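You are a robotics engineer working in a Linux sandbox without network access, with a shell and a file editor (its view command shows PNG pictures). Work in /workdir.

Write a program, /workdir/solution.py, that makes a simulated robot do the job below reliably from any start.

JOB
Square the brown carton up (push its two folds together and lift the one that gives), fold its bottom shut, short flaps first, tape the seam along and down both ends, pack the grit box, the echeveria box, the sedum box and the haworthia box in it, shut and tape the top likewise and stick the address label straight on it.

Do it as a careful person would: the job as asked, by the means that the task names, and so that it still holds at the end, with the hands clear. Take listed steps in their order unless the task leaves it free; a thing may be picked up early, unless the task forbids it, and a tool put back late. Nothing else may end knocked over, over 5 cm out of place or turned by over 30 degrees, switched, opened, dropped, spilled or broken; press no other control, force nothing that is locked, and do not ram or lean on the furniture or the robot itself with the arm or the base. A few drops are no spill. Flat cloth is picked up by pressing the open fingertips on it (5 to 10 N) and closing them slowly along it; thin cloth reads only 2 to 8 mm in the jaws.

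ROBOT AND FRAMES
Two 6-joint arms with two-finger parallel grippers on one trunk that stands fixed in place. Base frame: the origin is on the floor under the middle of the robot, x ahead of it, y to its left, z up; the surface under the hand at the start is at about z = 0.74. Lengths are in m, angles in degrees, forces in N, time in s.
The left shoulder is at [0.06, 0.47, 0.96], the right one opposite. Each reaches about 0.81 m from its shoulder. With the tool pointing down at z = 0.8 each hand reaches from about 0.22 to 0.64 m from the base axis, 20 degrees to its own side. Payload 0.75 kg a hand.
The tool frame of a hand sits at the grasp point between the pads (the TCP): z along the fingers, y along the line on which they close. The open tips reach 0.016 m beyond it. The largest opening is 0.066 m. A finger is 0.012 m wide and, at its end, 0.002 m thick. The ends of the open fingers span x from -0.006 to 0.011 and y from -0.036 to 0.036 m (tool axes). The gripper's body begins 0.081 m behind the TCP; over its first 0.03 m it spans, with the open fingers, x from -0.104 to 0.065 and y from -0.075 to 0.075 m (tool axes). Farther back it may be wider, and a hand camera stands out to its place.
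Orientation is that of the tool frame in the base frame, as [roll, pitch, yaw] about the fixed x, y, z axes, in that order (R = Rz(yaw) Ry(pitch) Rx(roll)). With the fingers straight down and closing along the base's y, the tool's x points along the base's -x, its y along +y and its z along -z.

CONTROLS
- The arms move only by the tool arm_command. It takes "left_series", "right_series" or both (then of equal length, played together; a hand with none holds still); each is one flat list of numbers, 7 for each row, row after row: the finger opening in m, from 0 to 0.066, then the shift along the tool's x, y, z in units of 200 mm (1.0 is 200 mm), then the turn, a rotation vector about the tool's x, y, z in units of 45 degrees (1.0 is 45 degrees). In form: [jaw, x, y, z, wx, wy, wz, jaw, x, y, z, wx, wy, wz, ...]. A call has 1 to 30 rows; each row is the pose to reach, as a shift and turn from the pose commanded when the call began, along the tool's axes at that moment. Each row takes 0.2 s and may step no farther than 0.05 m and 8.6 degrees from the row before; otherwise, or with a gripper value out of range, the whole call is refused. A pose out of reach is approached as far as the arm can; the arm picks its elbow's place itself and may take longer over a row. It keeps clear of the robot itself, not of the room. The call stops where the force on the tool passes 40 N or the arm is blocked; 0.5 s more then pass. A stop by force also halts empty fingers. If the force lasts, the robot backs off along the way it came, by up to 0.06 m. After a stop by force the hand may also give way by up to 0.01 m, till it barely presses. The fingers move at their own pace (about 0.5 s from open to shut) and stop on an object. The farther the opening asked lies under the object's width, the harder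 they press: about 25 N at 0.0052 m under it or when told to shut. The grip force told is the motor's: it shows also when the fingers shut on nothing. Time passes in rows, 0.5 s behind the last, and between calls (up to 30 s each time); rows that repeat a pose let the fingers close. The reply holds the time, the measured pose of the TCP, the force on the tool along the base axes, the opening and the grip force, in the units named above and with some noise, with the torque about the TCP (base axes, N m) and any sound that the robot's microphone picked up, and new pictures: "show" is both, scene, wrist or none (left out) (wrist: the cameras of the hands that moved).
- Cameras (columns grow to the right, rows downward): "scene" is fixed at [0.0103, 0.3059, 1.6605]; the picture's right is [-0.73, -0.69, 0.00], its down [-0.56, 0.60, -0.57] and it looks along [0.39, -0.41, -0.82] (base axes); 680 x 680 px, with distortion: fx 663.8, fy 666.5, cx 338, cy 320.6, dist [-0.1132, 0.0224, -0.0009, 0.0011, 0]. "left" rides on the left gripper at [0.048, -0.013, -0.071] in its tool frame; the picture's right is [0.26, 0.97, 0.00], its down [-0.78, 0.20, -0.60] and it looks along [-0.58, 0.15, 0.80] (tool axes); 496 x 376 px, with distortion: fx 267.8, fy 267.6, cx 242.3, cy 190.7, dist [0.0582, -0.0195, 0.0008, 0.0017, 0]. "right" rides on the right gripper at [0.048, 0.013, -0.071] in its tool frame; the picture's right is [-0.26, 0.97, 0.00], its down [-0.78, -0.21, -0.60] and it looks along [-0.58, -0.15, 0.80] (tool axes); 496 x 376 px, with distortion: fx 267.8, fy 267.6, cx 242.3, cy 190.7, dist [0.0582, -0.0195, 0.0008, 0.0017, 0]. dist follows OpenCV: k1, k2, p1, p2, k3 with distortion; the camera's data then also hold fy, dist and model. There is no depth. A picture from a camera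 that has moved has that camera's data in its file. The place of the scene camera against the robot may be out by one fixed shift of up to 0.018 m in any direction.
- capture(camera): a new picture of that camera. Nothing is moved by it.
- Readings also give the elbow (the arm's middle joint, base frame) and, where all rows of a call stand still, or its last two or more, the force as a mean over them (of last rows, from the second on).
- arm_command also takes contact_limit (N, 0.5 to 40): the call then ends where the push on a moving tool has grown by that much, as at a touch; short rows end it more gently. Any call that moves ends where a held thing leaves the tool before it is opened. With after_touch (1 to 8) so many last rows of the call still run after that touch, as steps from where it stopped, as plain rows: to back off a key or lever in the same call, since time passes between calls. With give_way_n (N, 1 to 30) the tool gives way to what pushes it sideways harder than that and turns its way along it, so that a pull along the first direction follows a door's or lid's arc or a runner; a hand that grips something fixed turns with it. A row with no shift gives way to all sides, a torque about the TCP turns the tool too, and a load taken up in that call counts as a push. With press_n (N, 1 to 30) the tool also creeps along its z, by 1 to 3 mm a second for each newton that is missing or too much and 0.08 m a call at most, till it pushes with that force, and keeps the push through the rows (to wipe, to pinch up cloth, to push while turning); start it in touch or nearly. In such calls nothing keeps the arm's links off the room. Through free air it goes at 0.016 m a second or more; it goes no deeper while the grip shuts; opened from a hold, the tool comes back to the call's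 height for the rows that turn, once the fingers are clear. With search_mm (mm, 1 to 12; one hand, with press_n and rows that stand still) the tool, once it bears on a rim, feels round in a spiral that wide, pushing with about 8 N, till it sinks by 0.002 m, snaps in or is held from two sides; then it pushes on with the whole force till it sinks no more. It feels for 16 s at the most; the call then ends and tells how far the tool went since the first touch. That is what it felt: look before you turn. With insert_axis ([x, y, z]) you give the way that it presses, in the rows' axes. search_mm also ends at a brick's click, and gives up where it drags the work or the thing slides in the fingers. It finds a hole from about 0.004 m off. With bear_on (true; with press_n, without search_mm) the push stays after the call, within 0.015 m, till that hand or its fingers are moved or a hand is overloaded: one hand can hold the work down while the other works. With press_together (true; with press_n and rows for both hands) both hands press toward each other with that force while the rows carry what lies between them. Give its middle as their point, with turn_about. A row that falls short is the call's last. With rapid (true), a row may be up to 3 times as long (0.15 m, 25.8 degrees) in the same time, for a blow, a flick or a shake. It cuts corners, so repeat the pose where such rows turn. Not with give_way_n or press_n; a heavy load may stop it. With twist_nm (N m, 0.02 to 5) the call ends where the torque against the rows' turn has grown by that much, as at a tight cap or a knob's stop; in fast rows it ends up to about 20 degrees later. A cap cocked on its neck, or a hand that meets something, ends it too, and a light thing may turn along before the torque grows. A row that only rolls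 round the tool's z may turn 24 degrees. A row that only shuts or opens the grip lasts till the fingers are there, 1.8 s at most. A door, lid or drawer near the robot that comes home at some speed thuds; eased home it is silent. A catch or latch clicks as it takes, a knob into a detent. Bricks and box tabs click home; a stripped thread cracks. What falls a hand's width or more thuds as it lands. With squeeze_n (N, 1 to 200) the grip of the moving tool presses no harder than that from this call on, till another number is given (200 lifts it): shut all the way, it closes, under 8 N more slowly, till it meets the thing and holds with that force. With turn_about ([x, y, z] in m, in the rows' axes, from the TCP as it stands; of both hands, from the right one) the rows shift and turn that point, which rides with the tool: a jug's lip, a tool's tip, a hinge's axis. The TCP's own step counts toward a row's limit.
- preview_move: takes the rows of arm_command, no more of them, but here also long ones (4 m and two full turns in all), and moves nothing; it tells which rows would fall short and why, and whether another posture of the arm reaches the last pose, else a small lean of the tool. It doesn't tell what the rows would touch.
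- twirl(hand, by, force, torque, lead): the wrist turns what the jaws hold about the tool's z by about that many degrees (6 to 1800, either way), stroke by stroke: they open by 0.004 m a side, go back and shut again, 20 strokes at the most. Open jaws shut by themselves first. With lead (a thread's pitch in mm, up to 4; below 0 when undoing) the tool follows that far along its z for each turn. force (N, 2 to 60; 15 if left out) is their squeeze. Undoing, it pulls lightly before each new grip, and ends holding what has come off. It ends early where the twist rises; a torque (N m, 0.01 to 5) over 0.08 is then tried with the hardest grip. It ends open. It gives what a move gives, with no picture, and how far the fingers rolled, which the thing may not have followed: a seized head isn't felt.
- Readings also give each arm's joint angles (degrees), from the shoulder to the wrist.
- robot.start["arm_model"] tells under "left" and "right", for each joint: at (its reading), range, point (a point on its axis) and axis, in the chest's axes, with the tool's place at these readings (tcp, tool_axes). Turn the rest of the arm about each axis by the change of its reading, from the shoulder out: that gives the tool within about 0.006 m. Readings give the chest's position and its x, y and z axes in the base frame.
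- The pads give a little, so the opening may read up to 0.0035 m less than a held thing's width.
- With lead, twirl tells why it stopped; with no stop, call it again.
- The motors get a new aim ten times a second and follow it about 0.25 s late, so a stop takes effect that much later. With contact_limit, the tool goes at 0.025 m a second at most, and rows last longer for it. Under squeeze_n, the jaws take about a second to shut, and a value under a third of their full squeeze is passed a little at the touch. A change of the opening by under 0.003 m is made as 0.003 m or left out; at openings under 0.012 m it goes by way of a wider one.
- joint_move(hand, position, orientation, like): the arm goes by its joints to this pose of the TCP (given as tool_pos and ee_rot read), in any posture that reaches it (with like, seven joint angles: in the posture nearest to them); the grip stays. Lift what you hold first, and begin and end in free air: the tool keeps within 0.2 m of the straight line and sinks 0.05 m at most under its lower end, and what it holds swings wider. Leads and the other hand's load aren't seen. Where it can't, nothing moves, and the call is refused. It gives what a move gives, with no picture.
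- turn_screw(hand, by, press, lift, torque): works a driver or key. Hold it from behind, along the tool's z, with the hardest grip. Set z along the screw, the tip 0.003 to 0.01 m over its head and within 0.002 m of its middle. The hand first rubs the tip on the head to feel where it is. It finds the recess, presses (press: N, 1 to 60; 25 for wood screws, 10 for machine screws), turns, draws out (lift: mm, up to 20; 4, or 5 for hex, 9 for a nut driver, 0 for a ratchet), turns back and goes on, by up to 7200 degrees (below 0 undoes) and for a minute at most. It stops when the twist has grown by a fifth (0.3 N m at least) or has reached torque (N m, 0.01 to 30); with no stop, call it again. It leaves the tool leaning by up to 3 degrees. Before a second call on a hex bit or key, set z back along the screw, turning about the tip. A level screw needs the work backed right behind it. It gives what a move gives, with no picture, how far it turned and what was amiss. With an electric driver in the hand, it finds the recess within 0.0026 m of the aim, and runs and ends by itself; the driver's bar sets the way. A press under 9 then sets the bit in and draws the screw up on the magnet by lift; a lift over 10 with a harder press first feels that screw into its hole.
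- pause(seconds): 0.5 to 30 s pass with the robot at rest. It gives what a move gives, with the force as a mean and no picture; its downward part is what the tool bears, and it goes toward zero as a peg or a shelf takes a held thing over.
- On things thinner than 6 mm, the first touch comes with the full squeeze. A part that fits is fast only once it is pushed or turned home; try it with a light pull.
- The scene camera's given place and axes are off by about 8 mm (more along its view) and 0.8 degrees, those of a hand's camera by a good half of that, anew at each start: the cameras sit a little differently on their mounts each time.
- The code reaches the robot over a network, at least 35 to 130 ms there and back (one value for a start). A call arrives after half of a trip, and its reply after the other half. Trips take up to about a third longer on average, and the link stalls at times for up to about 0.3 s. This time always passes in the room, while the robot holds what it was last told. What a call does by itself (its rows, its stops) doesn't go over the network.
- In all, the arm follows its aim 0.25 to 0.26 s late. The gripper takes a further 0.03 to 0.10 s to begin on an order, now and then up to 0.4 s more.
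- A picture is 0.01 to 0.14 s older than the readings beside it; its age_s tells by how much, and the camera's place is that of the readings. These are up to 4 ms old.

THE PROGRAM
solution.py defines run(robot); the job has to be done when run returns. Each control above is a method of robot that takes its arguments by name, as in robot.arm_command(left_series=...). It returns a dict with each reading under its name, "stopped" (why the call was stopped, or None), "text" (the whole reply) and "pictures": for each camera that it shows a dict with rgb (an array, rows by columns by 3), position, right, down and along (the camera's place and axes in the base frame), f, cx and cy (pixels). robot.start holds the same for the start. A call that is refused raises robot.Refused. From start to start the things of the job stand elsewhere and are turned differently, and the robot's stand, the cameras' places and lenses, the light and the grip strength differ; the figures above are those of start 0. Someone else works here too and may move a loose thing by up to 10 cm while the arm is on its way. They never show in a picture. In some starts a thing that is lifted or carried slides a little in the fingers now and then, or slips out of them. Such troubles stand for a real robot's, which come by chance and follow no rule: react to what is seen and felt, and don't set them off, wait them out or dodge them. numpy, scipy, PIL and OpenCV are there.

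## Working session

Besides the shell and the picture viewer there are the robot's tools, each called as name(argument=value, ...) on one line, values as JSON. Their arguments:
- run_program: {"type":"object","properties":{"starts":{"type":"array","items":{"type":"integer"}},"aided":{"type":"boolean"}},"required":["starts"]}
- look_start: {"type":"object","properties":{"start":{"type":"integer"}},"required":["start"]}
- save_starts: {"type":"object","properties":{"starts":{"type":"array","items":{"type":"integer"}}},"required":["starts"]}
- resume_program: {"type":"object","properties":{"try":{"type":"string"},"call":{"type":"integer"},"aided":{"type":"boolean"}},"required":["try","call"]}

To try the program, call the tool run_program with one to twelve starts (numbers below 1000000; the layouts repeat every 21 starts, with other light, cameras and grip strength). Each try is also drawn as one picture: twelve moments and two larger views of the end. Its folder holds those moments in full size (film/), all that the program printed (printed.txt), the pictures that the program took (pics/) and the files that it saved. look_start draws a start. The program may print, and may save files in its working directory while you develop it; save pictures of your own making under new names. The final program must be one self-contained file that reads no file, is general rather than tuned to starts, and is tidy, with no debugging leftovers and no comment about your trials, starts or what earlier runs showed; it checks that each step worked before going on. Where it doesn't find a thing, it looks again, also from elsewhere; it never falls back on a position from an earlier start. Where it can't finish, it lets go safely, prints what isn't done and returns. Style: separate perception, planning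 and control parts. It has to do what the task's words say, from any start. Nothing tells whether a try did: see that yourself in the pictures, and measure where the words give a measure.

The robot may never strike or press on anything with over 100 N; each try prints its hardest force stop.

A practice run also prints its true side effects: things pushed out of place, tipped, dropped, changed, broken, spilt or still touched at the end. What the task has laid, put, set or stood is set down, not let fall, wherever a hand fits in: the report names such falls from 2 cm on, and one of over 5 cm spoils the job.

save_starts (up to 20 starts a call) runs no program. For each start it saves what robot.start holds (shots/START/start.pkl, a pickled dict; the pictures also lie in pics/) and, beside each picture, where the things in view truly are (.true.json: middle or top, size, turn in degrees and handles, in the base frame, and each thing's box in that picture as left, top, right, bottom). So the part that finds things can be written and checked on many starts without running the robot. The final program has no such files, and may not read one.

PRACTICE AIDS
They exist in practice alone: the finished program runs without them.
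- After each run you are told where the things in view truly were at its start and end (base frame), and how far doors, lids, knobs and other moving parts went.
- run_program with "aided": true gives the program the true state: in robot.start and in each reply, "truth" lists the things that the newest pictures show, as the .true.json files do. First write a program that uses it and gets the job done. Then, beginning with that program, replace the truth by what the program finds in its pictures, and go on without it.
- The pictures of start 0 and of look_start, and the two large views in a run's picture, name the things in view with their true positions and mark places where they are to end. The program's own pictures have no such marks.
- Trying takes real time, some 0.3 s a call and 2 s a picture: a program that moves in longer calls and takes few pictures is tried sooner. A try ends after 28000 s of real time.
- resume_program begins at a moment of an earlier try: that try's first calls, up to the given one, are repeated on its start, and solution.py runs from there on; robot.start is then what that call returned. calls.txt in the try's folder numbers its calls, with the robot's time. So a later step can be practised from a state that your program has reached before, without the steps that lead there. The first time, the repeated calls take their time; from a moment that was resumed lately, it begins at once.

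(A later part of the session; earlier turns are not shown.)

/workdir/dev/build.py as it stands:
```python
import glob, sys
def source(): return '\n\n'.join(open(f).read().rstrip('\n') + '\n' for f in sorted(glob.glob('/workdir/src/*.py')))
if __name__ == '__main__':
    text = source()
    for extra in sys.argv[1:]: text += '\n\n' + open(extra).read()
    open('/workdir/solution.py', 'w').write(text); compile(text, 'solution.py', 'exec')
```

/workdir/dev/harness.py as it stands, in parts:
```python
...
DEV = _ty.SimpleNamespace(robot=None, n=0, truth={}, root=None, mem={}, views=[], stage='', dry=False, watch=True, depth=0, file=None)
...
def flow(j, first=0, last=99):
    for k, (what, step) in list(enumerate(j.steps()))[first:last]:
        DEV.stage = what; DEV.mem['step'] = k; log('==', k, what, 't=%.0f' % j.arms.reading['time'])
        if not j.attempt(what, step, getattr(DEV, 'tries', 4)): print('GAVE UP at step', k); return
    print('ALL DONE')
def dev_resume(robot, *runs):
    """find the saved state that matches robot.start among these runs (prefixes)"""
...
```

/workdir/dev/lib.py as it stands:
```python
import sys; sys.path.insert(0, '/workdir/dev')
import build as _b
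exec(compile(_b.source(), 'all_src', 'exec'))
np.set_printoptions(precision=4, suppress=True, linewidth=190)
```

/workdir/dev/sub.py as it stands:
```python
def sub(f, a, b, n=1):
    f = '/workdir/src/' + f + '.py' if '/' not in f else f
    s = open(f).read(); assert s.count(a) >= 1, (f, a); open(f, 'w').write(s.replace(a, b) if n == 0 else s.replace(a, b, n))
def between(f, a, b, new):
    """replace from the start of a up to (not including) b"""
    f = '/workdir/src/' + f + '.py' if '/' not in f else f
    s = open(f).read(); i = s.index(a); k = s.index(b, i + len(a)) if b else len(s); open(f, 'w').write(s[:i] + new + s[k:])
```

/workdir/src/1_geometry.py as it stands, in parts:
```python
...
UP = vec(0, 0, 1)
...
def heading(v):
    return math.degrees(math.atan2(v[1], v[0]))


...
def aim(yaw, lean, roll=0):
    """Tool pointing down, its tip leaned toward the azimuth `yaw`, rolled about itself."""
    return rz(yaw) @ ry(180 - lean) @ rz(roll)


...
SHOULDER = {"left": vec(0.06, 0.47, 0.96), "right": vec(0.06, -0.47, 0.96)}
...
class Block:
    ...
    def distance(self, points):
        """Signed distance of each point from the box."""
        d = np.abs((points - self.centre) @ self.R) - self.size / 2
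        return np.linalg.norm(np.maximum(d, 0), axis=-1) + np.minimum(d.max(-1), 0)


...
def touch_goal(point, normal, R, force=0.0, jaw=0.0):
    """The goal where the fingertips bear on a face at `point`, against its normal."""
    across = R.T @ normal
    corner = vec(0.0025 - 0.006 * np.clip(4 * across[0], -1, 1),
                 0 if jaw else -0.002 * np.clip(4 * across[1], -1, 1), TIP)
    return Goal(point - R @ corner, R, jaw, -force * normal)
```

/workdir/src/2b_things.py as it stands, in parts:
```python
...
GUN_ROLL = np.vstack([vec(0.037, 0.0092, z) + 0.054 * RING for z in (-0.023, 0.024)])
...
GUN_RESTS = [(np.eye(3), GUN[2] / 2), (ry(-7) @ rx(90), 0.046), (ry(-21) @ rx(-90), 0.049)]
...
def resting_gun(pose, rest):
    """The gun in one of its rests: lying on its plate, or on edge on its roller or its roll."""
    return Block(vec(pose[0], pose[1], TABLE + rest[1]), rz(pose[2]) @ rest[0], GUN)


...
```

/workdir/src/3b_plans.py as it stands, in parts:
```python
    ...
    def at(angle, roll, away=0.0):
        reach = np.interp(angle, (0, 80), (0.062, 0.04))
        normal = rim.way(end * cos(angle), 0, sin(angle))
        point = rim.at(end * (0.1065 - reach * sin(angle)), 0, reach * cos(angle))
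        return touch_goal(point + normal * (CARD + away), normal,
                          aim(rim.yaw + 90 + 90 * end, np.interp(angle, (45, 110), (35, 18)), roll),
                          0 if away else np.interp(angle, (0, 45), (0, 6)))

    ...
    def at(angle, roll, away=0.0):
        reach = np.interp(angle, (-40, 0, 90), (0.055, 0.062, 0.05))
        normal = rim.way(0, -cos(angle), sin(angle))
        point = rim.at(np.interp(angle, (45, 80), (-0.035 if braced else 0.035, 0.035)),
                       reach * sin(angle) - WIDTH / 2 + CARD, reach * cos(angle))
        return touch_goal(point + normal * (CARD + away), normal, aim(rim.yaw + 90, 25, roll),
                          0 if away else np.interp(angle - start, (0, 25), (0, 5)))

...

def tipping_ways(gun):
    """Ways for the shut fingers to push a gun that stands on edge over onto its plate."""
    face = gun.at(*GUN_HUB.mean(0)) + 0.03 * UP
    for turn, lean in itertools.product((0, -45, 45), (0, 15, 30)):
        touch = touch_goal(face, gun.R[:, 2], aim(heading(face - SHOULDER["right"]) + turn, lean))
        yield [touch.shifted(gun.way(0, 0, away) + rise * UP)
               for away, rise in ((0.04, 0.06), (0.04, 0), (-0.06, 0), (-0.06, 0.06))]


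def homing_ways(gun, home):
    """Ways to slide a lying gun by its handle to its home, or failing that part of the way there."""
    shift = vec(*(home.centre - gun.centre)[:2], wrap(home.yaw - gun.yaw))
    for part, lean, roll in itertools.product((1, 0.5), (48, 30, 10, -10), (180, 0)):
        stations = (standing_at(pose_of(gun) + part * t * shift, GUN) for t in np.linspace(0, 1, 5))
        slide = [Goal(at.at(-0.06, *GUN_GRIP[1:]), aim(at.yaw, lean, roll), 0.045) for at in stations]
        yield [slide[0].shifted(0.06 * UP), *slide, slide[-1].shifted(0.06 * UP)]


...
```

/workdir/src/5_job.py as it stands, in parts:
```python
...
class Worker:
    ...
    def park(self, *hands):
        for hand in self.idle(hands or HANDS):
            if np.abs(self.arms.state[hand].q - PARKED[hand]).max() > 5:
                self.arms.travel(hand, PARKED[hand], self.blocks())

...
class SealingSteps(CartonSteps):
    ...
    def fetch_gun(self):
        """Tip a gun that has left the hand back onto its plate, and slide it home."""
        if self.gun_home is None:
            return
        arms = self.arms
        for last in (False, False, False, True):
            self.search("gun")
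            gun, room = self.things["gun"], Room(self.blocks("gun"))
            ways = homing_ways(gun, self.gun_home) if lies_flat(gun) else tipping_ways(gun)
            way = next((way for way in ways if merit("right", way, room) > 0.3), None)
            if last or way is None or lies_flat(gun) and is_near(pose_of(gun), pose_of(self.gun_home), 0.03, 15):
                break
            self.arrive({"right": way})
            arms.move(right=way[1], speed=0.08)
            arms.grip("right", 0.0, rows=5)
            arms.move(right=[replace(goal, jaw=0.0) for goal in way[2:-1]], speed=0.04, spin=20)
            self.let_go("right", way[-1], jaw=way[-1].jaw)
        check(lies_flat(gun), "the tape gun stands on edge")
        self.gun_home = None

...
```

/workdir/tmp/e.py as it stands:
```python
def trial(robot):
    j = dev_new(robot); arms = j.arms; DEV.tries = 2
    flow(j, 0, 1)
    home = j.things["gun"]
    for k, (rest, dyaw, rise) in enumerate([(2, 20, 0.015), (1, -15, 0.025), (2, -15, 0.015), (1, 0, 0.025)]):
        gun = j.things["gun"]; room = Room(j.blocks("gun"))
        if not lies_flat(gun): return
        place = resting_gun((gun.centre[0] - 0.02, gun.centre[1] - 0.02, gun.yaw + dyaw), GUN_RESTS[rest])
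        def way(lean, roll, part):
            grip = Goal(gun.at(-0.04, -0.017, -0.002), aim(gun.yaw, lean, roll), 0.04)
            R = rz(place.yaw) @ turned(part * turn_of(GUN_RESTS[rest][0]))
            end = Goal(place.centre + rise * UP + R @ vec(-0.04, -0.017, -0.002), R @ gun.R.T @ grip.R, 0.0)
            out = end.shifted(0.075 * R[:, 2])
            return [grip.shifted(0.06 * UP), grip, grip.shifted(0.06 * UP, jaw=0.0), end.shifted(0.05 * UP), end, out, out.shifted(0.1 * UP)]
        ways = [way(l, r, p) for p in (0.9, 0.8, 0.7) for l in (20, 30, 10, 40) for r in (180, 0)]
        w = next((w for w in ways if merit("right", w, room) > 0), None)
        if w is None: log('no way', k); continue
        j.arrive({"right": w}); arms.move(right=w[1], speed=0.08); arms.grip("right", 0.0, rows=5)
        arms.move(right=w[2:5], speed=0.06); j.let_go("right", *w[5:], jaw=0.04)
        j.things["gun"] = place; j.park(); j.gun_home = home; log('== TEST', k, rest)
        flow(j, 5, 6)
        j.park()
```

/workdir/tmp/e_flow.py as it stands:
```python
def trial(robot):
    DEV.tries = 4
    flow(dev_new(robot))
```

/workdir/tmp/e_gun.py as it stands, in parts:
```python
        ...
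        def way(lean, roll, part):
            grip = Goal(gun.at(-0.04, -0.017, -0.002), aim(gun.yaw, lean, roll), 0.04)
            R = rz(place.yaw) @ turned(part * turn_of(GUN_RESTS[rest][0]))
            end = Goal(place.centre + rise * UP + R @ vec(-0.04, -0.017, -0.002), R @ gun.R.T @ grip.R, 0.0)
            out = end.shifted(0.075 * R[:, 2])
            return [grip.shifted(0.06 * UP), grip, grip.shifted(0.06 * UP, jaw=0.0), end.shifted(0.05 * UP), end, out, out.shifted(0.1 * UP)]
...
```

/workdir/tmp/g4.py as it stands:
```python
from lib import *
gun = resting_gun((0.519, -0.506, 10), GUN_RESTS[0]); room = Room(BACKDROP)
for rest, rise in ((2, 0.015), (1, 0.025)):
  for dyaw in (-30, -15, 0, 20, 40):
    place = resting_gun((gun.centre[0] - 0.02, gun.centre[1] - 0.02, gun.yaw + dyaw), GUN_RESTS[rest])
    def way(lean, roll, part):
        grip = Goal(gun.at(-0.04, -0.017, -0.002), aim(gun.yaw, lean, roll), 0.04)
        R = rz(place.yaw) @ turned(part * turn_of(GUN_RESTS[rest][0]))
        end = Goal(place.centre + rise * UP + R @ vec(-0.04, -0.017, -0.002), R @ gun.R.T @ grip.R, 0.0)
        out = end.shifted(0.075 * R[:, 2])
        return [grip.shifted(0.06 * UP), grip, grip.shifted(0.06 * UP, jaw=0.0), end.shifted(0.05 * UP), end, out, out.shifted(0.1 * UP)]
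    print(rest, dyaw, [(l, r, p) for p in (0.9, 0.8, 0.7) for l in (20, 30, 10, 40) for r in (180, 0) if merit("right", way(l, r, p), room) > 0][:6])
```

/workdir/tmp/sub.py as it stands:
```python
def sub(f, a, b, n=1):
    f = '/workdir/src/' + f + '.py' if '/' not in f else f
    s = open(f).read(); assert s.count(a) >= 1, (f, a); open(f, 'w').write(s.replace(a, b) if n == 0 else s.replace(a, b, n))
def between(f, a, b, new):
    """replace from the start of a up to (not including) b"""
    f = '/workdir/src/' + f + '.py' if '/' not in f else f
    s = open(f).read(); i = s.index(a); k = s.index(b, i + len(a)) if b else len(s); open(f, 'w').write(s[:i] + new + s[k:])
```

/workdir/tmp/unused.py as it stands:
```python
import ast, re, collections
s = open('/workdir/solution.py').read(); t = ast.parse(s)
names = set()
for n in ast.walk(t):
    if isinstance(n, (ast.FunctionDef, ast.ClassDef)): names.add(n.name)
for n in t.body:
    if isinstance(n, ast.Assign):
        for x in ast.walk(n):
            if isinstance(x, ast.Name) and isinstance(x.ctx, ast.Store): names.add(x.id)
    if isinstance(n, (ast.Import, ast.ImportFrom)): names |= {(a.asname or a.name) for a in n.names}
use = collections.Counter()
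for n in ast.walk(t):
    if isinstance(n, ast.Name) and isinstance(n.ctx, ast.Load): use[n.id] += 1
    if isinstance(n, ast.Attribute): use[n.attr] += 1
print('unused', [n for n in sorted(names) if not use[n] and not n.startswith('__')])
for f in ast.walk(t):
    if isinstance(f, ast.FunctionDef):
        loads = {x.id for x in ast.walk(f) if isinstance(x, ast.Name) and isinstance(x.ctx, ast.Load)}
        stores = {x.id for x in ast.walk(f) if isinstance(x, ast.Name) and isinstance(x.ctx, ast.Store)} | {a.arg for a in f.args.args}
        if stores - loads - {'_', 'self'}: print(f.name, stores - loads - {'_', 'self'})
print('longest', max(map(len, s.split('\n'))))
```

```bash
cd /workdir; sed -i 's/for p in (0.9, 0.8, 0.7) for l in (20, 30, 10, 40)/for p in (1.0, 0.95, 0.9, 0.86) for l in (30, 20, 40, 10)/; s/if merit("right", w, room) > 0), None)/if merit("right", w[:5], room) > 0 and posture_for("right", w) is not None), None)/; s/\[(2, 20, 0.015), (1, -15, 0.025), (2, -15, 0.015), (1, 0, 0.025)\]/[(2, 20, 0.02), (2, -15, 0.025), (1, -15, 0.045), (1, 0, 0.05)]/' tmp/e.py; cp tmp/e.py tmp/e_gun.py; ./go 5 3; sed -i 's/(2, 0.015), (1, 0.025)/(2, 0.02), (1, 0.045)/; s/(0.9, 0.8, 0.7)/(1.0, 0.95, 0.9, 0.86)/; s/merit("right", way(l, r, p), room) > 0/merit("right", way(l, r, p)[:5], room) > 0 and posture_for("right", way(l, r, p)) is not None/' tmp/g4.py; ./py tmp/g4.py
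```

```text
272 GAVE UP at step 5
272 end at call 272 real 2 s
dry run ok, calls up to 272
2 -30 [(10, 0, 0.9), (20, 0, 0.86), (10, 0, 0.86)]
2 -15 [(10, 0, 0.9), (20, 0, 0.86), (10, 0, 0.86)]
2 0 [(10, 0, 0.9), (20, 0, 0.86), (10, 0, 0.86)]
2 20 [(10, 0, 0.9), (20, 0, 0.86), (10, 0, 0.86)]
2 40 [(10, 0, 0.9), (20, 0, 0.86), (10, 0, 0.86)]
1 -30 [(20, 0, 0.9), (10, 180, 0.9), (10, 0, 0.9), (20, 180, 0.86), (20, 0, 0.86), (30, 180, 0.86)]
1 -15 [(20, 0, 0.9), (10, 180, 0.9), (10, 0, 0.9), (20, 180, 0.86), (20, 0, 0.86), (30, 180, 0.86)]
1 0 [(20, 0, 0.9), (10, 180, 0.9), (10, 0, 0.9), (20, 180, 0.86), (20, 0, 0.86), (30, 180, 0.86)]
1 20 [(30, 180, 0.86), (30, 0, 0.86), (40, 0, 0.86)]
1 40 []
```

run_program(starts=[5,0], aided=true)

```text
start 5: the program ran to its end; ended at 186 s after 169 calls; force stops 0; side effects: none; picture: runs/095_start5/film.png
truly, at the start (base frame, m): grit box middle [0.529, 0.253, 0.756], turned 47.0 degrees; brown carton inside top [0.438, -0.105, 0.818], turned -90.0 degrees; echeveria box middle [0.355, 0.061, 0.76], turned -24.0 degrees; sedum box middle [0.396, 0.205, 0.76], turned 85.0 degrees; haworthia box middle [0.532, 0.089, 0.76], turned 101.0 degrees; address label middle [0.628, 0.12, 0.815], turned -90.0 degrees; brown carton left bottom flap middle [0.398, -0.07, 0.748], turned to 0.0 degrees (shut 90.0, open 0.0); brown carton front bottom flap middle [0.394, -0.105, 0.742], turned to 0.0 degrees (shut 90.0, open 0.0); label feeder middle [0.661, 0.12, 0.777], turned -90.0 degrees; brown carton left wall middle [0.48, -0.07, 0.748], turned to 2.0 degrees (shut 90.0, open 0.0); brown carton back bottom flap middle [0.394, -0.255, 0.751], turned to 0.0 degrees (shut 90.0, open 0.0); brown carton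 right bottom flap middle [0.397, -0.29, 0.744], turned to -0.0 degrees (shut 90.0, open 0.0); brown carton back wall middle [0.48, -0.255, 0.751], turned to 178.0 degrees (shut 90.0, open 0.0); brown carton left top flap middle [0.562, -0.07, 0.748], turned to 0.0 degrees (shut 90.0, open 0.0); brown carton front top flap middle [0.566, -0.105, 0.742], turned to 0.0 degrees (shut 90.0, open 0.0); brown carton right wall middle [0.48, -0.29, 0.744], turned to 2.0 degrees (shut 90.0, open 0.0)
truly, at the end (base frame, m): grit box middle [0.529, 0.253, 0.756], turned 47.0 degrees; brown carton inside top [0.438, -0.105, 0.818], turned -90.0 degrees; echeveria box middle [0.355, 0.061, 0.76], turned -24.0 degrees; sedum box middle [0.396, 0.205, 0.76], turned 85.0 degrees; haworthia box middle [0.532, 0.089, 0.76], turned 101.0 degrees; address label middle [0.628, 0.12, 0.815], turned -90.0 degrees; red tape gun middle [0.353, -0.539, 0.768], turned -77.0 degrees; brown carton back bottom flap middle [0.394, -0.255, 0.751], turned to 0.0 degrees (shut 90.0, open 0.0); brown carton back wall middle [0.48, -0.255, 0.751], turned to 178.0 degrees (shut 90.0, open 0.0); brown carton right top flap middle [0.562, -0.29, 0.744], turned to -0.0 degrees (shut 90.0, open 0.0); brown carton back top flap middle [0.566, -0.255, 0.751], turned to 0.0 degrees (shut 90.0, open 0.0)
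truly, parts that move: brown carton left bottom flap turns from 90 (shut) to 0 (open) degrees: 0 at the start, 0 to 0 on the way, 0 at the end; brown carton front bottom flap turns from 90 (shut) to 0 (open) degrees: 0 at the start, 0 to 0 on the way, 0 at the end; brown carton left wall turns from 90 (shut) to 0 (open) degrees: 2 at the start, 2 to 2 on the way, 2 at the end; brown carton back bottom flap turns from 90 (shut) to 0 (open) degrees: 0 at the start, 0 to 0 on the way, 0 at the end; brown carton right bottom flap turns from 90 (shut) to 0 (open) degrees: -0 at the start, -0 to -0 on the way, -0 at the end; brown carton back wall turns from 90 (shut) to 0 (open) degrees: 178 at the start, 178 to 178 on the way, 178 at the end; brown carton left top flap turns from 90 (shut) to 0 (open) degrees: 0 at the start, 0 to 0 on the way, 0 at the end; brown carton front top flap turns from 90 (shut) to 0 (open) degrees: 0 at the start, 0 to 0 on the way, 0 at the end
153 ALL DONE
169 FAILED in find the things Failure('the right arm was stopped on its way: stopped (right hand): the held thing left the tool; the commanded pose is now the measured one')
169 end at call 169 real 159 s

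start 0: the program ran to its end; ended at 185 s after 167 calls; force stops 0; side effects: post gun on the floor; picture: runs/095_start0/film.png
truly, at the start (base frame, m): brown carton middle [0.417, -0.146, 0.742], turned -58.0 degrees; grit box middle [0.447, 0.252, 0.756], turned 59.0 degrees; brown carton inside top [0.381, -0.168, 0.818], turned -58.0 degrees; echeveria box middle [0.401, 0.087, 0.76], turned -27.0 degrees; sedum box middle [0.332, 0.283, 0.76], turned 104.0 degrees; haworthia box middle [0.531, 0.116, 0.76], turned -84.0 degrees; address label middle [0.637, 0.081, 0.815], turned -108.0 degrees; brown carton left bottom flap middle [0.328, -0.159, 0.748], turned to 0.0 degrees (shut 90.0, open 0.0); brown carton front bottom flap middle [0.344, -0.191, 0.742], turned to 0.0 degrees (shut 90.0, open 0.0); brown carton left wall middle [0.399, -0.116, 0.748], turned to 2.0 degrees (shut 90.0, open 0.0); brown carton left top flap middle [0.469, -0.072, 0.748], turned to 0.0 degrees (shut 90.0, open 0.0); brown carton front top flap middle [0.491, -0.1, 0.742], turned to 0.0 degrees (shut 90.0, open 0.0); brown carton back bottom flap middle [0.422, -0.318, 0.751], turned to 0.0 degrees (shut 90.0, open 0.0); brown carton back wall middle [0.496, -0.273, 0.751], turned to 178.0 degrees (shut 90.0, open 0.0); brown carton back top flap middle [0.569, -0.228, 0.751], turned to 0.0 degrees (shut 90.0, open 0.0); label feeder middle [0.668, 0.07, 0.777], turned -108.0 degrees
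truly, at the end (base frame, m): brown carton middle [0.417, -0.146, 0.742], turned -58.0 degrees; grit box middle [0.447, 0.252, 0.756], turned 59.0 degrees; brown carton inside top [0.381, -0.168, 0.818], turned -58.0 degrees; echeveria box middle [0.401, 0.087, 0.76], turned -27.0 degrees; sedum box middle [0.332, 0.283, 0.76], turned 104.0 degrees; haworthia box middle [0.531, 0.116, 0.76], turned -84.0 degrees; address label middle [0.637, 0.081, 0.815], turned -108.0 degrees; brown carton back bottom flap middle [0.422, -0.318, 0.751], turned to 0.0 degrees (shut 90.0, open 0.0); brown carton back wall middle [0.496, -0.273, 0.751], turned to 178.0 degrees (shut 90.0, open 0.0); red tape gun middle [0.22, -0.466, 0.573], turned -69.0 degrees
truly, parts that move: brown carton left bottom flap turns from 90 (shut) to 0 (open) degrees: 0 at the start, 0 to 0 on the way, 0 at the end; brown carton front bottom flap turns from 90 (shut) to 0 (open) degrees: 0 at the start, 0 to 0 on the way, 0 at the end; brown carton left wall turns from 90 (shut) to 0 (open) degrees: 2 at the start, 2 to 2 on the way, 2 at the end; brown carton left top flap turns from 90 (shut) to 0 (open) degrees: 0 at the start, 0 to 0 on the way, 0 at the end; brown carton front top flap turns from 90 (shut) to 0 (open) degrees: 0 at the start, 0 to 0 on the way, 0 at the end; brown carton back bottom flap turns from 90 (shut) to 0 (open) degrees: 0 at the start, 0 to 0 on the way, 0 at the end; brown carton back wall turns from 90 (shut) to 0 (open) degrees: 178 at the start, 178 to 178 on the way, 178 at the end; brown carton back top flap turns from 90 (shut) to 0 (open) degrees: 0 at the start, 0 to 0 on the way, 0 at the end
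152 ALL DONE
167 FAILED in find the things Failure('the right arm was stopped on its way: stopped (right hand): the held thing left the tool; the commanded pose is now the measured one')
167 end at call 167 real 157 s
```

```bash
cd /workdir; for s in 5 0; do grep "find_gun\|TEST\|no way" runs/095_start$s/log.txt | cut -c1-110; done
```

```text
153    find_gun [518 -508] 10.5 up 1.00 0.00 sure 1.41 true [[0.519, -0.506, 0.769], 10.0, 0] 2.1s
    j.things["gun"] = place; j.park(); j.gun_home = home; log('== TEST', k, rest)
152    find_gun [523 -518] 22.5 up 1.00 0.00 sure 1.81 true [[0.527, -0.518, 0.769], 22.0, 0] 2.2s
    j.things["gun"] = place; j.park(); j.gun_home = home; log('== TEST', k, rest)
```

```bash
cd /workdir; sed -i 's/j.let_go("right", \*w\[5:\], jaw=0.04)/j.let_go("right", *w[5:])/; s/for p in (1.0, 0.95, 0.9, 0.86)/for p in (0.86,)/; s/end.shifted(0.075 \* R\[:, 2\])/end.shifted(0.09 * R[:, 2] - 0.02 * R[:, 0])/' tmp/e.py; grep -n "let_go\|out =" tmp/e.py; cp tmp/e.py tmp/e_gun.py; ./go 5 2
```

```text
13:            out = end.shifted(0.09 * R[:, 2] - 0.02 * R[:, 0])
19:        arms.move(right=w[2:5], speed=0.06); j.let_go("right", *w[5:])
271 end at call 271 real 2 s
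dry run ok, calls up to 271
```

run_program(starts=[5,12], aided=true)

```text
start 5: the program ran to its end; ended at 231 s after 205 calls; force stops 0; side effects: post gun is still touched; picture: runs/096_start5/film.png
truly, at the start (base frame, m): grit box middle [0.529, 0.253, 0.756], turned 47.0 degrees; brown carton inside top [0.438, -0.105, 0.818], turned -90.0 degrees; echeveria box middle [0.355, 0.061, 0.76], turned -24.0 degrees; sedum box middle [0.396, 0.205, 0.76], turned 85.0 degrees; haworthia box middle [0.532, 0.089, 0.76], turned 101.0 degrees; address label middle [0.628, 0.12, 0.815], turned -90.0 degrees; brown carton left bottom flap middle [0.398, -0.07, 0.748], turned to 0.0 degrees (shut 90.0, open 0.0); brown carton front bottom flap middle [0.394, -0.105, 0.742], turned to 0.0 degrees (shut 90.0, open 0.0); label feeder middle [0.661, 0.12, 0.777], turned -90.0 degrees; brown carton left wall middle [0.48, -0.07, 0.748], turned to 2.0 degrees (shut 90.0, open 0.0); brown carton back bottom flap middle [0.394, -0.255, 0.751], turned to 0.0 degrees (shut 90.0, open 0.0); brown carton right bottom flap middle [0.397, -0.29, 0.744], turned to -0.0 degrees (shut 90.0, open 0.0); brown carton back wall middle [0.48, -0.255, 0.751], turned to 178.0 degrees (shut 90.0, open 0.0); brown carton left top flap middle [0.562, -0.07, 0.748], turned to 0.0 degrees (shut 90.0, open 0.0); brown carton front top flap middle [0.566, -0.105, 0.742], turned to 0.0 degrees (shut 90.0, open 0.0); brown carton right wall middle [0.48, -0.29, 0.744], turned to 2.0 degrees (shut 90.0, open 0.0)
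truly, at the end (base frame, m): grit box middle [0.529, 0.253, 0.756], turned 47.0 degrees; brown carton inside top [0.438, -0.105, 0.818], turned -90.0 degrees; echeveria box middle [0.355, 0.061, 0.76], turned -24.0 degrees; sedum box middle [0.396, 0.205, 0.76], turned 85.0 degrees; haworthia box middle [0.532, 0.089, 0.76], turned 101.0 degrees; address label middle [0.628, 0.12, 0.815], turned -90.0 degrees; red tape gun middle [0.511, -0.513, 0.818], turned 5.0 degrees; brown carton right wall middle [0.48, -0.29, 0.744], turned to 2.0 degrees (shut 90.0, open 0.0); brown carton right bottom flap middle [0.397, -0.29, 0.744], turned to -0.0 degrees (shut 90.0, open 0.0); brown carton right top flap middle [0.562, -0.29, 0.744], turned to -0.0 degrees (shut 90.0, open 0.0); brown carton back wall middle [0.48, -0.255, 0.751], turned to 178.0 degrees (shut 90.0, open 0.0); brown carton back bottom flap middle [0.394, -0.255, 0.751], turned to 0.0 degrees (shut 90.0, open 0.0); brown carton back top flap middle [0.566, -0.255, 0.751], turned to 0.0 degrees (shut 90.0, open 0.0); brown carton front bottom flap middle [0.394, -0.105, 0.742], turned to 0.0 degrees (shut 90.0, open 0.0); brown carton front top flap middle [0.566, -0.105, 0.742], turned to 0.0 degrees (shut 90.0, open 0.0)
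truly, parts that move: brown carton left bottom flap turns from 90 (shut) to 0 (open) degrees: 0 at the start, 0 to 0 on the way, 0 at the end; brown carton front bottom flap turns from 90 (shut) to 0 (open) degrees: 0 at the start, 0 to 0 on the way, 0 at the end; brown carton left wall turns from 90 (shut) to 0 (open) degrees: 2 at the start, 2 to 2 on the way, 2 at the end; brown carton back bottom flap turns from 90 (shut) to 0 (open) degrees: 0 at the start, 0 to 0 on the way, 0 at the end; brown carton right bottom flap turns from 90 (shut) to 0 (open) degrees: -0 at the start, -0 to -0 on the way, -0 at the end; brown carton back wall turns from 90 (shut) to 0 (open) degrees: 178 at the start, 178 to 178 on the way, 178 at the end; brown carton left top flap turns from 90 (shut) to 0 (open) degrees: 0 at the start, 0 to 0 on the way, 0 at the end; brown carton front top flap turns from 90 (shut) to 0 (open) degrees: 0 at the start, 0 to 0 on the way, 0 at the end
153 ALL DONE
195 ALL DONE
205 FAILED in see the tape gun home Failure('a move was stopped: right hand out of reach, approached as far as the arm can')
205 end at call 205 real 188 s

start 12: the program ran to its end; ended at 384 s after 371 calls; force stops 0; side effects: post gun on the floor; picture: runs/096_start12/film.png
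truly, at the start (base frame, m): brown carton middle [0.49, -0.172, 0.742], turned -99.0 degrees; grit box middle [0.367, 0.151, 0.756], turned -27.0 degrees; brown carton inside top [0.449, -0.165, 0.818], turned -99.0 degrees; echeveria box middle [0.391, 0.046, 0.76], turned 121.0 degrees; sedum box middle [0.481, 0.239, 0.76], turned -19.0 degrees; haworthia box middle [0.533, 0.013, 0.76], turned 23.0 degrees; address label middle [0.629, 0.142, 0.815], turned -68.0 degrees; brown carton left bottom flap middle [0.415, -0.123, 0.748], turned to 0.0 degrees (shut 90.0, open 0.0); brown carton front bottom flap middle [0.405, -0.157, 0.742], turned to 0.0 degrees (shut 90.0, open 0.0); brown carton back bottom flap middle [0.381, -0.305, 0.751], turned to 0.0 degrees (shut 90.0, open 0.0); brown carton left wall middle [0.496, -0.137, 0.748], turned to 2.0 degrees (shut 90.0, open 0.0); brown carton right bottom flap middle [0.379, -0.341, 0.744], turned to -0.0 degrees (shut 90.0, open 0.0); label feeder middle [0.66, 0.155, 0.777], turned -68.0 degrees; brown carton back wall middle [0.466, -0.319, 0.751], turned to 178.0 degrees (shut 90.0, open 0.0); brown carton left top flap middle [0.578, -0.15, 0.748], turned to 0.0 degrees (shut 90.0, open 0.0)
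truly, at the end (base frame, m): grit box middle [0.367, 0.151, 0.756], turned -27.0 degrees; brown carton inside top [0.449, -0.165, 0.818], turned -99.0 degrees; sedum box middle [0.481, 0.239, 0.76], turned -19.0 degrees; haworthia box middle [0.533, 0.013, 0.76], turned 23.0 degrees; brown carton right bottom flap middle [0.379, -0.341, 0.744], turned to -0.0 degrees (shut 90.0, open 0.0); brown carton right wall middle [0.46, -0.354, 0.744], turned to 2.0 degrees (shut 90.0, open 0.0); brown carton back bottom flap middle [0.381, -0.305, 0.751], turned to 0.0 degrees (shut 90.0, open 0.0); brown carton back wall middle [0.466, -0.319, 0.751], turned to 178.0 degrees (shut 90.0, open 0.0); brown carton right top flap middle [0.542, -0.368, 0.744], turned to -0.0 degrees (shut 90.0, open 0.0); brown carton back top flap middle [0.551, -0.334, 0.751], turned to 0.0 degrees (shut 90.0, open 0.0)
truly, parts that move: brown carton left bottom flap turns from 90 (shut) to 0 (open) degrees: 0 at the start, 0 to 0 on the way, 0 at the end; brown carton front bottom flap turns from 90 (shut) to 0 (open) degrees: 0 at the start, 0 to 0 on the way, 0 at the end; brown carton back bottom flap turns from 90 (shut) to 0 (open) degrees: 0 at the start, 0 to 0 on the way, 0 at the end; brown carton left wall turns from 90 (shut) to 0 (open) degrees: 2 at the start, 2 to 2 on the way, 2 at the end; brown carton right bottom flap turns from 90 (shut) to 0 (open) degrees: -0 at the start, -0 to -0 on the way, -0 at the end; brown carton back wall turns from 90 (shut) to 0 (open) degrees: 178 at the start, 178 to 178 on the way, 178 at the end; brown carton left top flap turns from 90 (shut) to 0 (open) degrees: 0 at the start, 0 to 0 on the way, 0 at the end; brown carton right wall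 turns from 90 (shut) to 0 (open) degrees: 2 at the start, 2 to 2 on the way, 2 at the end
153 ALL DONE
230 Could not see the tape gun home: the tape gun stands on edge.
371 Could not see the tape gun home: the gun cannot be found.
371 GAVE UP at step 5
371 end at call 371 real 292 s
```

```bash
cd /workdir; for s in 5 12; do grep "^[0-9].*\(find_gun\|TEST\|no way\|MOVED\|!!\)" runs/096_start$s/log.txt | cut -c1-120 | head -42; done
```

```text
153    find_gun [518 -508] 10.5 up 1.00 0.00 sure 1.42 true [[0.519, -0.506, 0.769], 10.0, 0] 2.5s
153 !! ALL DONE
162    MOVED red tape gun [0.519, -0.506, 0.769] 10.0 -> [0.506, -0.54, 0.801] 8.0 tilt 72 since 161 hand 0.08
164    MOVED red tape gun [0.506, -0.54, 0.801] 8.0 -> [0.493, -0.527, 0.789] 21.0 tilt 90 since 163 hand 0.05
166    MOVED red tape gun [0.493, -0.527, 0.789] 21.0 -> [0.433, -0.558, 0.769] 20.0 tilt 0 since 165 hand 0.17
170 == TEST 0 2
174    find_gun [433 -561] 20.5 up 1.00 0.00 sure 1.23 true [[0.433, -0.558, 0.769], 21.0, 0] 0.6s
183    MOVED red tape gun [0.434, -0.558, 0.769] 21.0 -> [0.516, -0.508, 0.769] 11.0 tilt 0 since 182 hand 0.03
195    find_gun [516 -510] 11.0 up 1.00 0.00 sure 1.23 true [[0.516, -0.508, 0.769], 11.0, 0] 0.7s
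195 !! ALL DONE
204    MOVED red tape gun [0.516, -0.508, 0.769] 11.0 -> [0.511, -0.513, 0.818] 5.0 tilt 15 since 203 hand 0.08
205 !! FAILED in see the tape gun home Failure('a move was stopped: right hand out of reach, approached as far as the ar
205 !! end at call 205 real 188 s
153    find_gun [592 -587] 19.0 up 1.00 0.00 sure 1.71 true [[0.591, -0.587, 0.769], 18.0, 0] 2.5s
153 !! ALL DONE
161    MOVED red tape gun [0.591, -0.587, 0.769] 19.0 -> [0.565, -0.605, 0.797] 38.0 tilt 77 since 160 hand 0.08
169 == TEST 0 2
173    find_gun [562 -598] 41.0 up 0.00 -0.93 sure 1.95 true [[0.563, -0.597, 0.789], 41.0, 90] 0.7s
181    MOVED red tape gun [0.563, -0.597, 0.789] 41.0 -> [0.596, -0.641, 0.789] 21.0 tilt 90 since 180 hand 0.07
192    find_gun [597 -644] 20.5 up 0.00 -0.93 sure 1.84 true [[0.596, -0.641, 0.789], 21.0, 90] 0.5s
200    MOVED red tape gun [0.596, -0.641, 0.789] 21.0 -> [0.612, -0.69, 0.789] 2.0 tilt 90 since 199 hand 0.07
211    find_gun [612 -693] 1.5 up 0.00 -0.93 sure 1.84 true [[0.612, -0.69, 0.789], 2.0, 90] 0.4s
219    MOVED red tape gun [0.612, -0.69, 0.789] 2.0 -> [0.61, -0.74, 0.789] -15.0 tilt 90 since 218 hand 0.07
230    find_gun [606 -742] -16.0 up 0.00 -0.93 sure 1.82 true [[0.61, -0.741, 0.789], -16.0, 90] 0.4s
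230 !! Could not see the tape gun home: the tape gun stands on edge.
245    find_gun [608 -742] -16.0 up 0.00 -0.93 sure 1.83 true [[0.61, -0.741, 0.789], -16.0, 90] 0.3s
256    MOVED red tape gun [0.61, -0.741, 0.789] -16.0 -> [0.596, -0.795, 0.79] -27.0 tilt 89 since 255 hand 0.07
267    find_gun [593 -798] -27.0 up 0.00 -0.93 sure 1.72 true [[0.596, -0.796, 0.789], -26.0, 90] 0.4s
286    find_gun [1202 -1494] 146.2 up 1.00 0.00 sure -0.73 true [[0.596, -0.796, 0.789], -26.0, 90] 0.4s
314    find_gun [800 -138] -35.0 up 1.00 0.00 sure 0.00 true [[0.596, -0.796, 0.789], -26.0, 90] 2.2s
343    find_gun [659 246] 121.0 up 1.00 0.00 sure -0.54 true [[0.596, -0.796, 0.789], -26.0, 90] 2.3s
371    find_gun [770 -108] -78.0 up 1.00 0.00 sure 0.00 true [[0.596, -0.796, 0.789], -26.0, 90] 2.2s
371 !! Could not see the tape gun home: the gun cannot be found.
371 !! GAVE UP at step 5
371 !! end at call 371 real 292 s
```

```bash
cd /workdir; grep -n "def touch_goal" -A14 src/*.py | cut -d- -f3- | head -20; ./py - <<'E'
from sub import *
between('3b_plans', 'def tipping_ways(', 'def homing_ways(', '''def tipping_ways(gun, table):
    """Ways for the shut fingers to press on the roll of a gun that stands on edge, and to draw it
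    over onto its plate. There are none where it would fall off the table."""
    top = gun.at(*GUN_ROLL.mean(0)) + 0.054 * UP
    if table.distance(top + gun.way(0, 0, -0.16) - 0.2 * UP) < 0:
        for turn, lean in itertools.product((0, -45, 45), (0, 15, 30)):
            R = aim(heading(top - SHOULDER["right"]) + turn, lean)
            yield [touch_goal(top + gun.way(0, 0, away) + rise * UP, UP, R, force) for away, rise, force
                   in ((0, 0.06, 0), (0, 0.008, 0), (0, 0, 6), (-0.07, -0.008, 6), (-0.07, 0.06, 0))]


''')
sub('5_job', 'else tipping_ways(gun)', 'else tipping_ways(gun, self.scene.table)')
E
cat > tmp/e.py <<'E'
DRY = ('096_start12/', 169)
def trial(robot):
    j = dev_resume(robot, '096_start12'); DEV.tries = 1
    j.gun_home = resting_gun((0.592, -0.587, 19), GUN_RESTS[0])
    flow(j, 5, 6)
    j.park()
E
./go 5 2
```

```text
src/1_geometry.py:190:def touch_goal(point, normal, R, force=0.0, jaw=0.0):
    """The goal where the fingertips bear on a face at `point`, against its normal."""
    across = R.T @ normal
    corner = vec(0.0025 - 0.006 * np.clip(4 * across[0], -1, 1),
                 0 if jaw else -0.002 * np.clip(4 * across[1], -1, 1), TIP)
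    return Goal(point - R @ corner, R, jaw, -force * normal)
216 end at call 216 real 0 s
dry run ok, calls up to 216
```

resume_program(try="096_start12", call=169, aided=true)

```text
start 12: the program ran to its end; ended at 233 s after 44 calls; force stops 0; side effects: none; picture: runs/097_start12/film.png
truly, at the start (base frame, m): brown carton middle [0.49, -0.172, 0.742], turned -99.0 degrees; grit box middle [0.367, 0.151, 0.756], turned -27.0 degrees; brown carton inside top [0.449, -0.165, 0.818], turned -99.0 degrees; echeveria box middle [0.391, 0.046, 0.76], turned 121.0 degrees; sedum box middle [0.481, 0.239, 0.76], turned -19.0 degrees; haworthia box middle [0.533, 0.013, 0.76], turned 23.0 degrees; address label middle [0.629, 0.142, 0.815], turned -68.0 degrees; brown carton left bottom flap middle [0.415, -0.123, 0.748], turned to 0.0 degrees (shut 90.0, open 0.0); brown carton front bottom flap middle [0.405, -0.157, 0.742], turned to 0.0 degrees (shut 90.0, open 0.0); brown carton back bottom flap middle [0.381, -0.305, 0.751], turned to 0.0 degrees (shut 90.0, open 0.0); brown carton left wall middle [0.496, -0.137, 0.748], turned to 2.0 degrees (shut 90.0, open 0.0); brown carton right bottom flap middle [0.379, -0.341, 0.744], turned to -0.0 degrees (shut 90.0, open 0.0); label feeder middle [0.66, 0.155, 0.777], turned -68.0 degrees; brown carton back wall middle [0.466, -0.319, 0.751], turned to 178.0 degrees (shut 90.0, open 0.0); brown carton left top flap middle [0.578, -0.15, 0.748], turned to 0.0 degrees (shut 90.0, open 0.0)
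truly, at the end (base frame, m): brown carton middle [0.49, -0.172, 0.742], turned -99.0 degrees; grit box middle [0.367, 0.151, 0.756], turned -27.0 degrees; brown carton inside top [0.449, -0.165, 0.818], turned -99.0 degrees; echeveria box middle [0.391, 0.046, 0.76], turned 121.0 degrees; sedum box middle [0.481, 0.239, 0.76], turned -19.0 degrees; haworthia box middle [0.533, 0.013, 0.76], turned 23.0 degrees; address label middle [0.629, 0.142, 0.815], turned -68.0 degrees; brown carton right bottom flap middle [0.379, -0.341, 0.744], turned to -0.0 degrees (shut 90.0, open 0.0); brown carton right wall middle [0.46, -0.354, 0.744], turned to 2.0 degrees (shut 90.0, open 0.0); brown carton back bottom flap middle [0.381, -0.305, 0.751], turned to 0.0 degrees (shut 90.0, open 0.0); brown carton back wall middle [0.466, -0.319, 0.751], turned to 178.0 degrees (shut 90.0, open 0.0); brown carton right top flap middle [0.542, -0.368, 0.744], turned to -0.0 degrees (shut 90.0, open 0.0); red tape gun middle [0.593, -0.59, 0.769], turned 20.0 degrees; brown carton back top flap middle [0.551, -0.334, 0.751], turned to 0.0 degrees (shut 90.0, open 0.0)
truly, parts that move: brown carton left bottom flap turns from 90 (shut) to 0 (open) degrees: 0 at the start, 0 to 0 on the way, 0 at the end; brown carton front bottom flap turns from 90 (shut) to 0 (open) degrees: 0 at the start, 0 to 0 on the way, 0 at the end; brown carton back bottom flap turns from 90 (shut) to 0 (open) degrees: 0 at the start, 0 to 0 on the way, 0 at the end; brown carton left wall turns from 90 (shut) to 0 (open) degrees: 2 at the start, 2 to 2 on the way, 2 at the end; brown carton right bottom flap turns from 90 (shut) to 0 (open) degrees: -0 at the start, -0 to -0 on the way, -0 at the end; brown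 carton back wall turns from 90 (shut) to 0 (open) degrees: 178 at the start, 178 to 178 on the way, 178 at the end; brown carton left top flap turns from 90 (shut) to 0 (open) degrees: 0 at the start, 0 to 0 on the way, 0 at the end; brown carton right wall turns from 90 (shut) to 0 (open) degrees: 2 at the start, 2 to 2 on the way, 2 at the end
212 ALL DONE
213 end at call 213 real 34 s
```

```bash
cd /workdir; grep "^[0-9].*\(find_gun\|TEST\|no way\|MOVED\|!!\|fetch\|ODD\)" runs/097_start12/log.txt | cut -c1-120 | sed 's/| \[.*//' | head -42
```

```text
173    find_gun [562 -598] 40.5 up 0.00 -0.93 sure 1.94 true [[0.563, -0.597, 0.789], 41.0, 90] 0.6s
178 fetch_gun R e[2 0 2] F[2 -1 2] w0 
180 fetch_gun R e[1 -1 2] F[2 -1 2] w0 
181    MOVED red tape gun [0.563, -0.597, 0.789] 41.0 -> [0.594, -0.634, 0.769] 42.0 tilt 0 since 180 hand 0.10
182 fetch_gun R e[-6 2 -11] F[-9 2 0] w0 
192    find_gun [595 -637] 42.5 up 1.00 0.00 sure 1.59 true [[0.594, -0.634, 0.769], 42.0, 0] 0.1s
198 fetch_gun R e[-1 -2 2] F[-5 3 3] w44 
200 fetch_gun R e[1 -2 2] F[-5 5 2] w22 
201    MOVED red tape gun [0.596, -0.635, 0.769] 44.0 -> [0.593, -0.59, 0.769] 20.0 tilt 0 since 200 hand 0.05
202 fetch_gun R e[1 -7 2] F[4 -3 -3] w22 
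212    find_gun [594 -592] 20.2 up 1.00 0.00 sure 1.67 true [[0.593, -0.59, 0.769], 20.0, 0] 0.2s
212 !! ALL DONE
213 !! end at call 213 real 34 s
```

```bash
cd /workdir && cp tmp/e_flow.py tmp/e.py && timeout 550 ./go 13 4 2>&1 | tail -30
```

```text
   MOCK: arms 27 mm apart after call 498 rows spread the top flaps ['spread_flaps', 'move', 'arm_command']
866 ALL DONE
866 end at call 866 real 32 s
dry run ok, calls up to 866
```

```bash
cd /workdir && python3 dev/build.py && python3 tmp/unused.py; wc solution.py; cp solution.py old/solution_098.py; mkdir -p old/src_098 && cp src/* old/src_098/; awk 'length>112' solution.py | wc -l; grep -n "harness\|pickle\|open(" solution.py | head
```

```text
unused ['run']
longest 113
  2990  16372 139476 solution.py
1
2593:    def reopen(self):
2612:            self.reopen()
```

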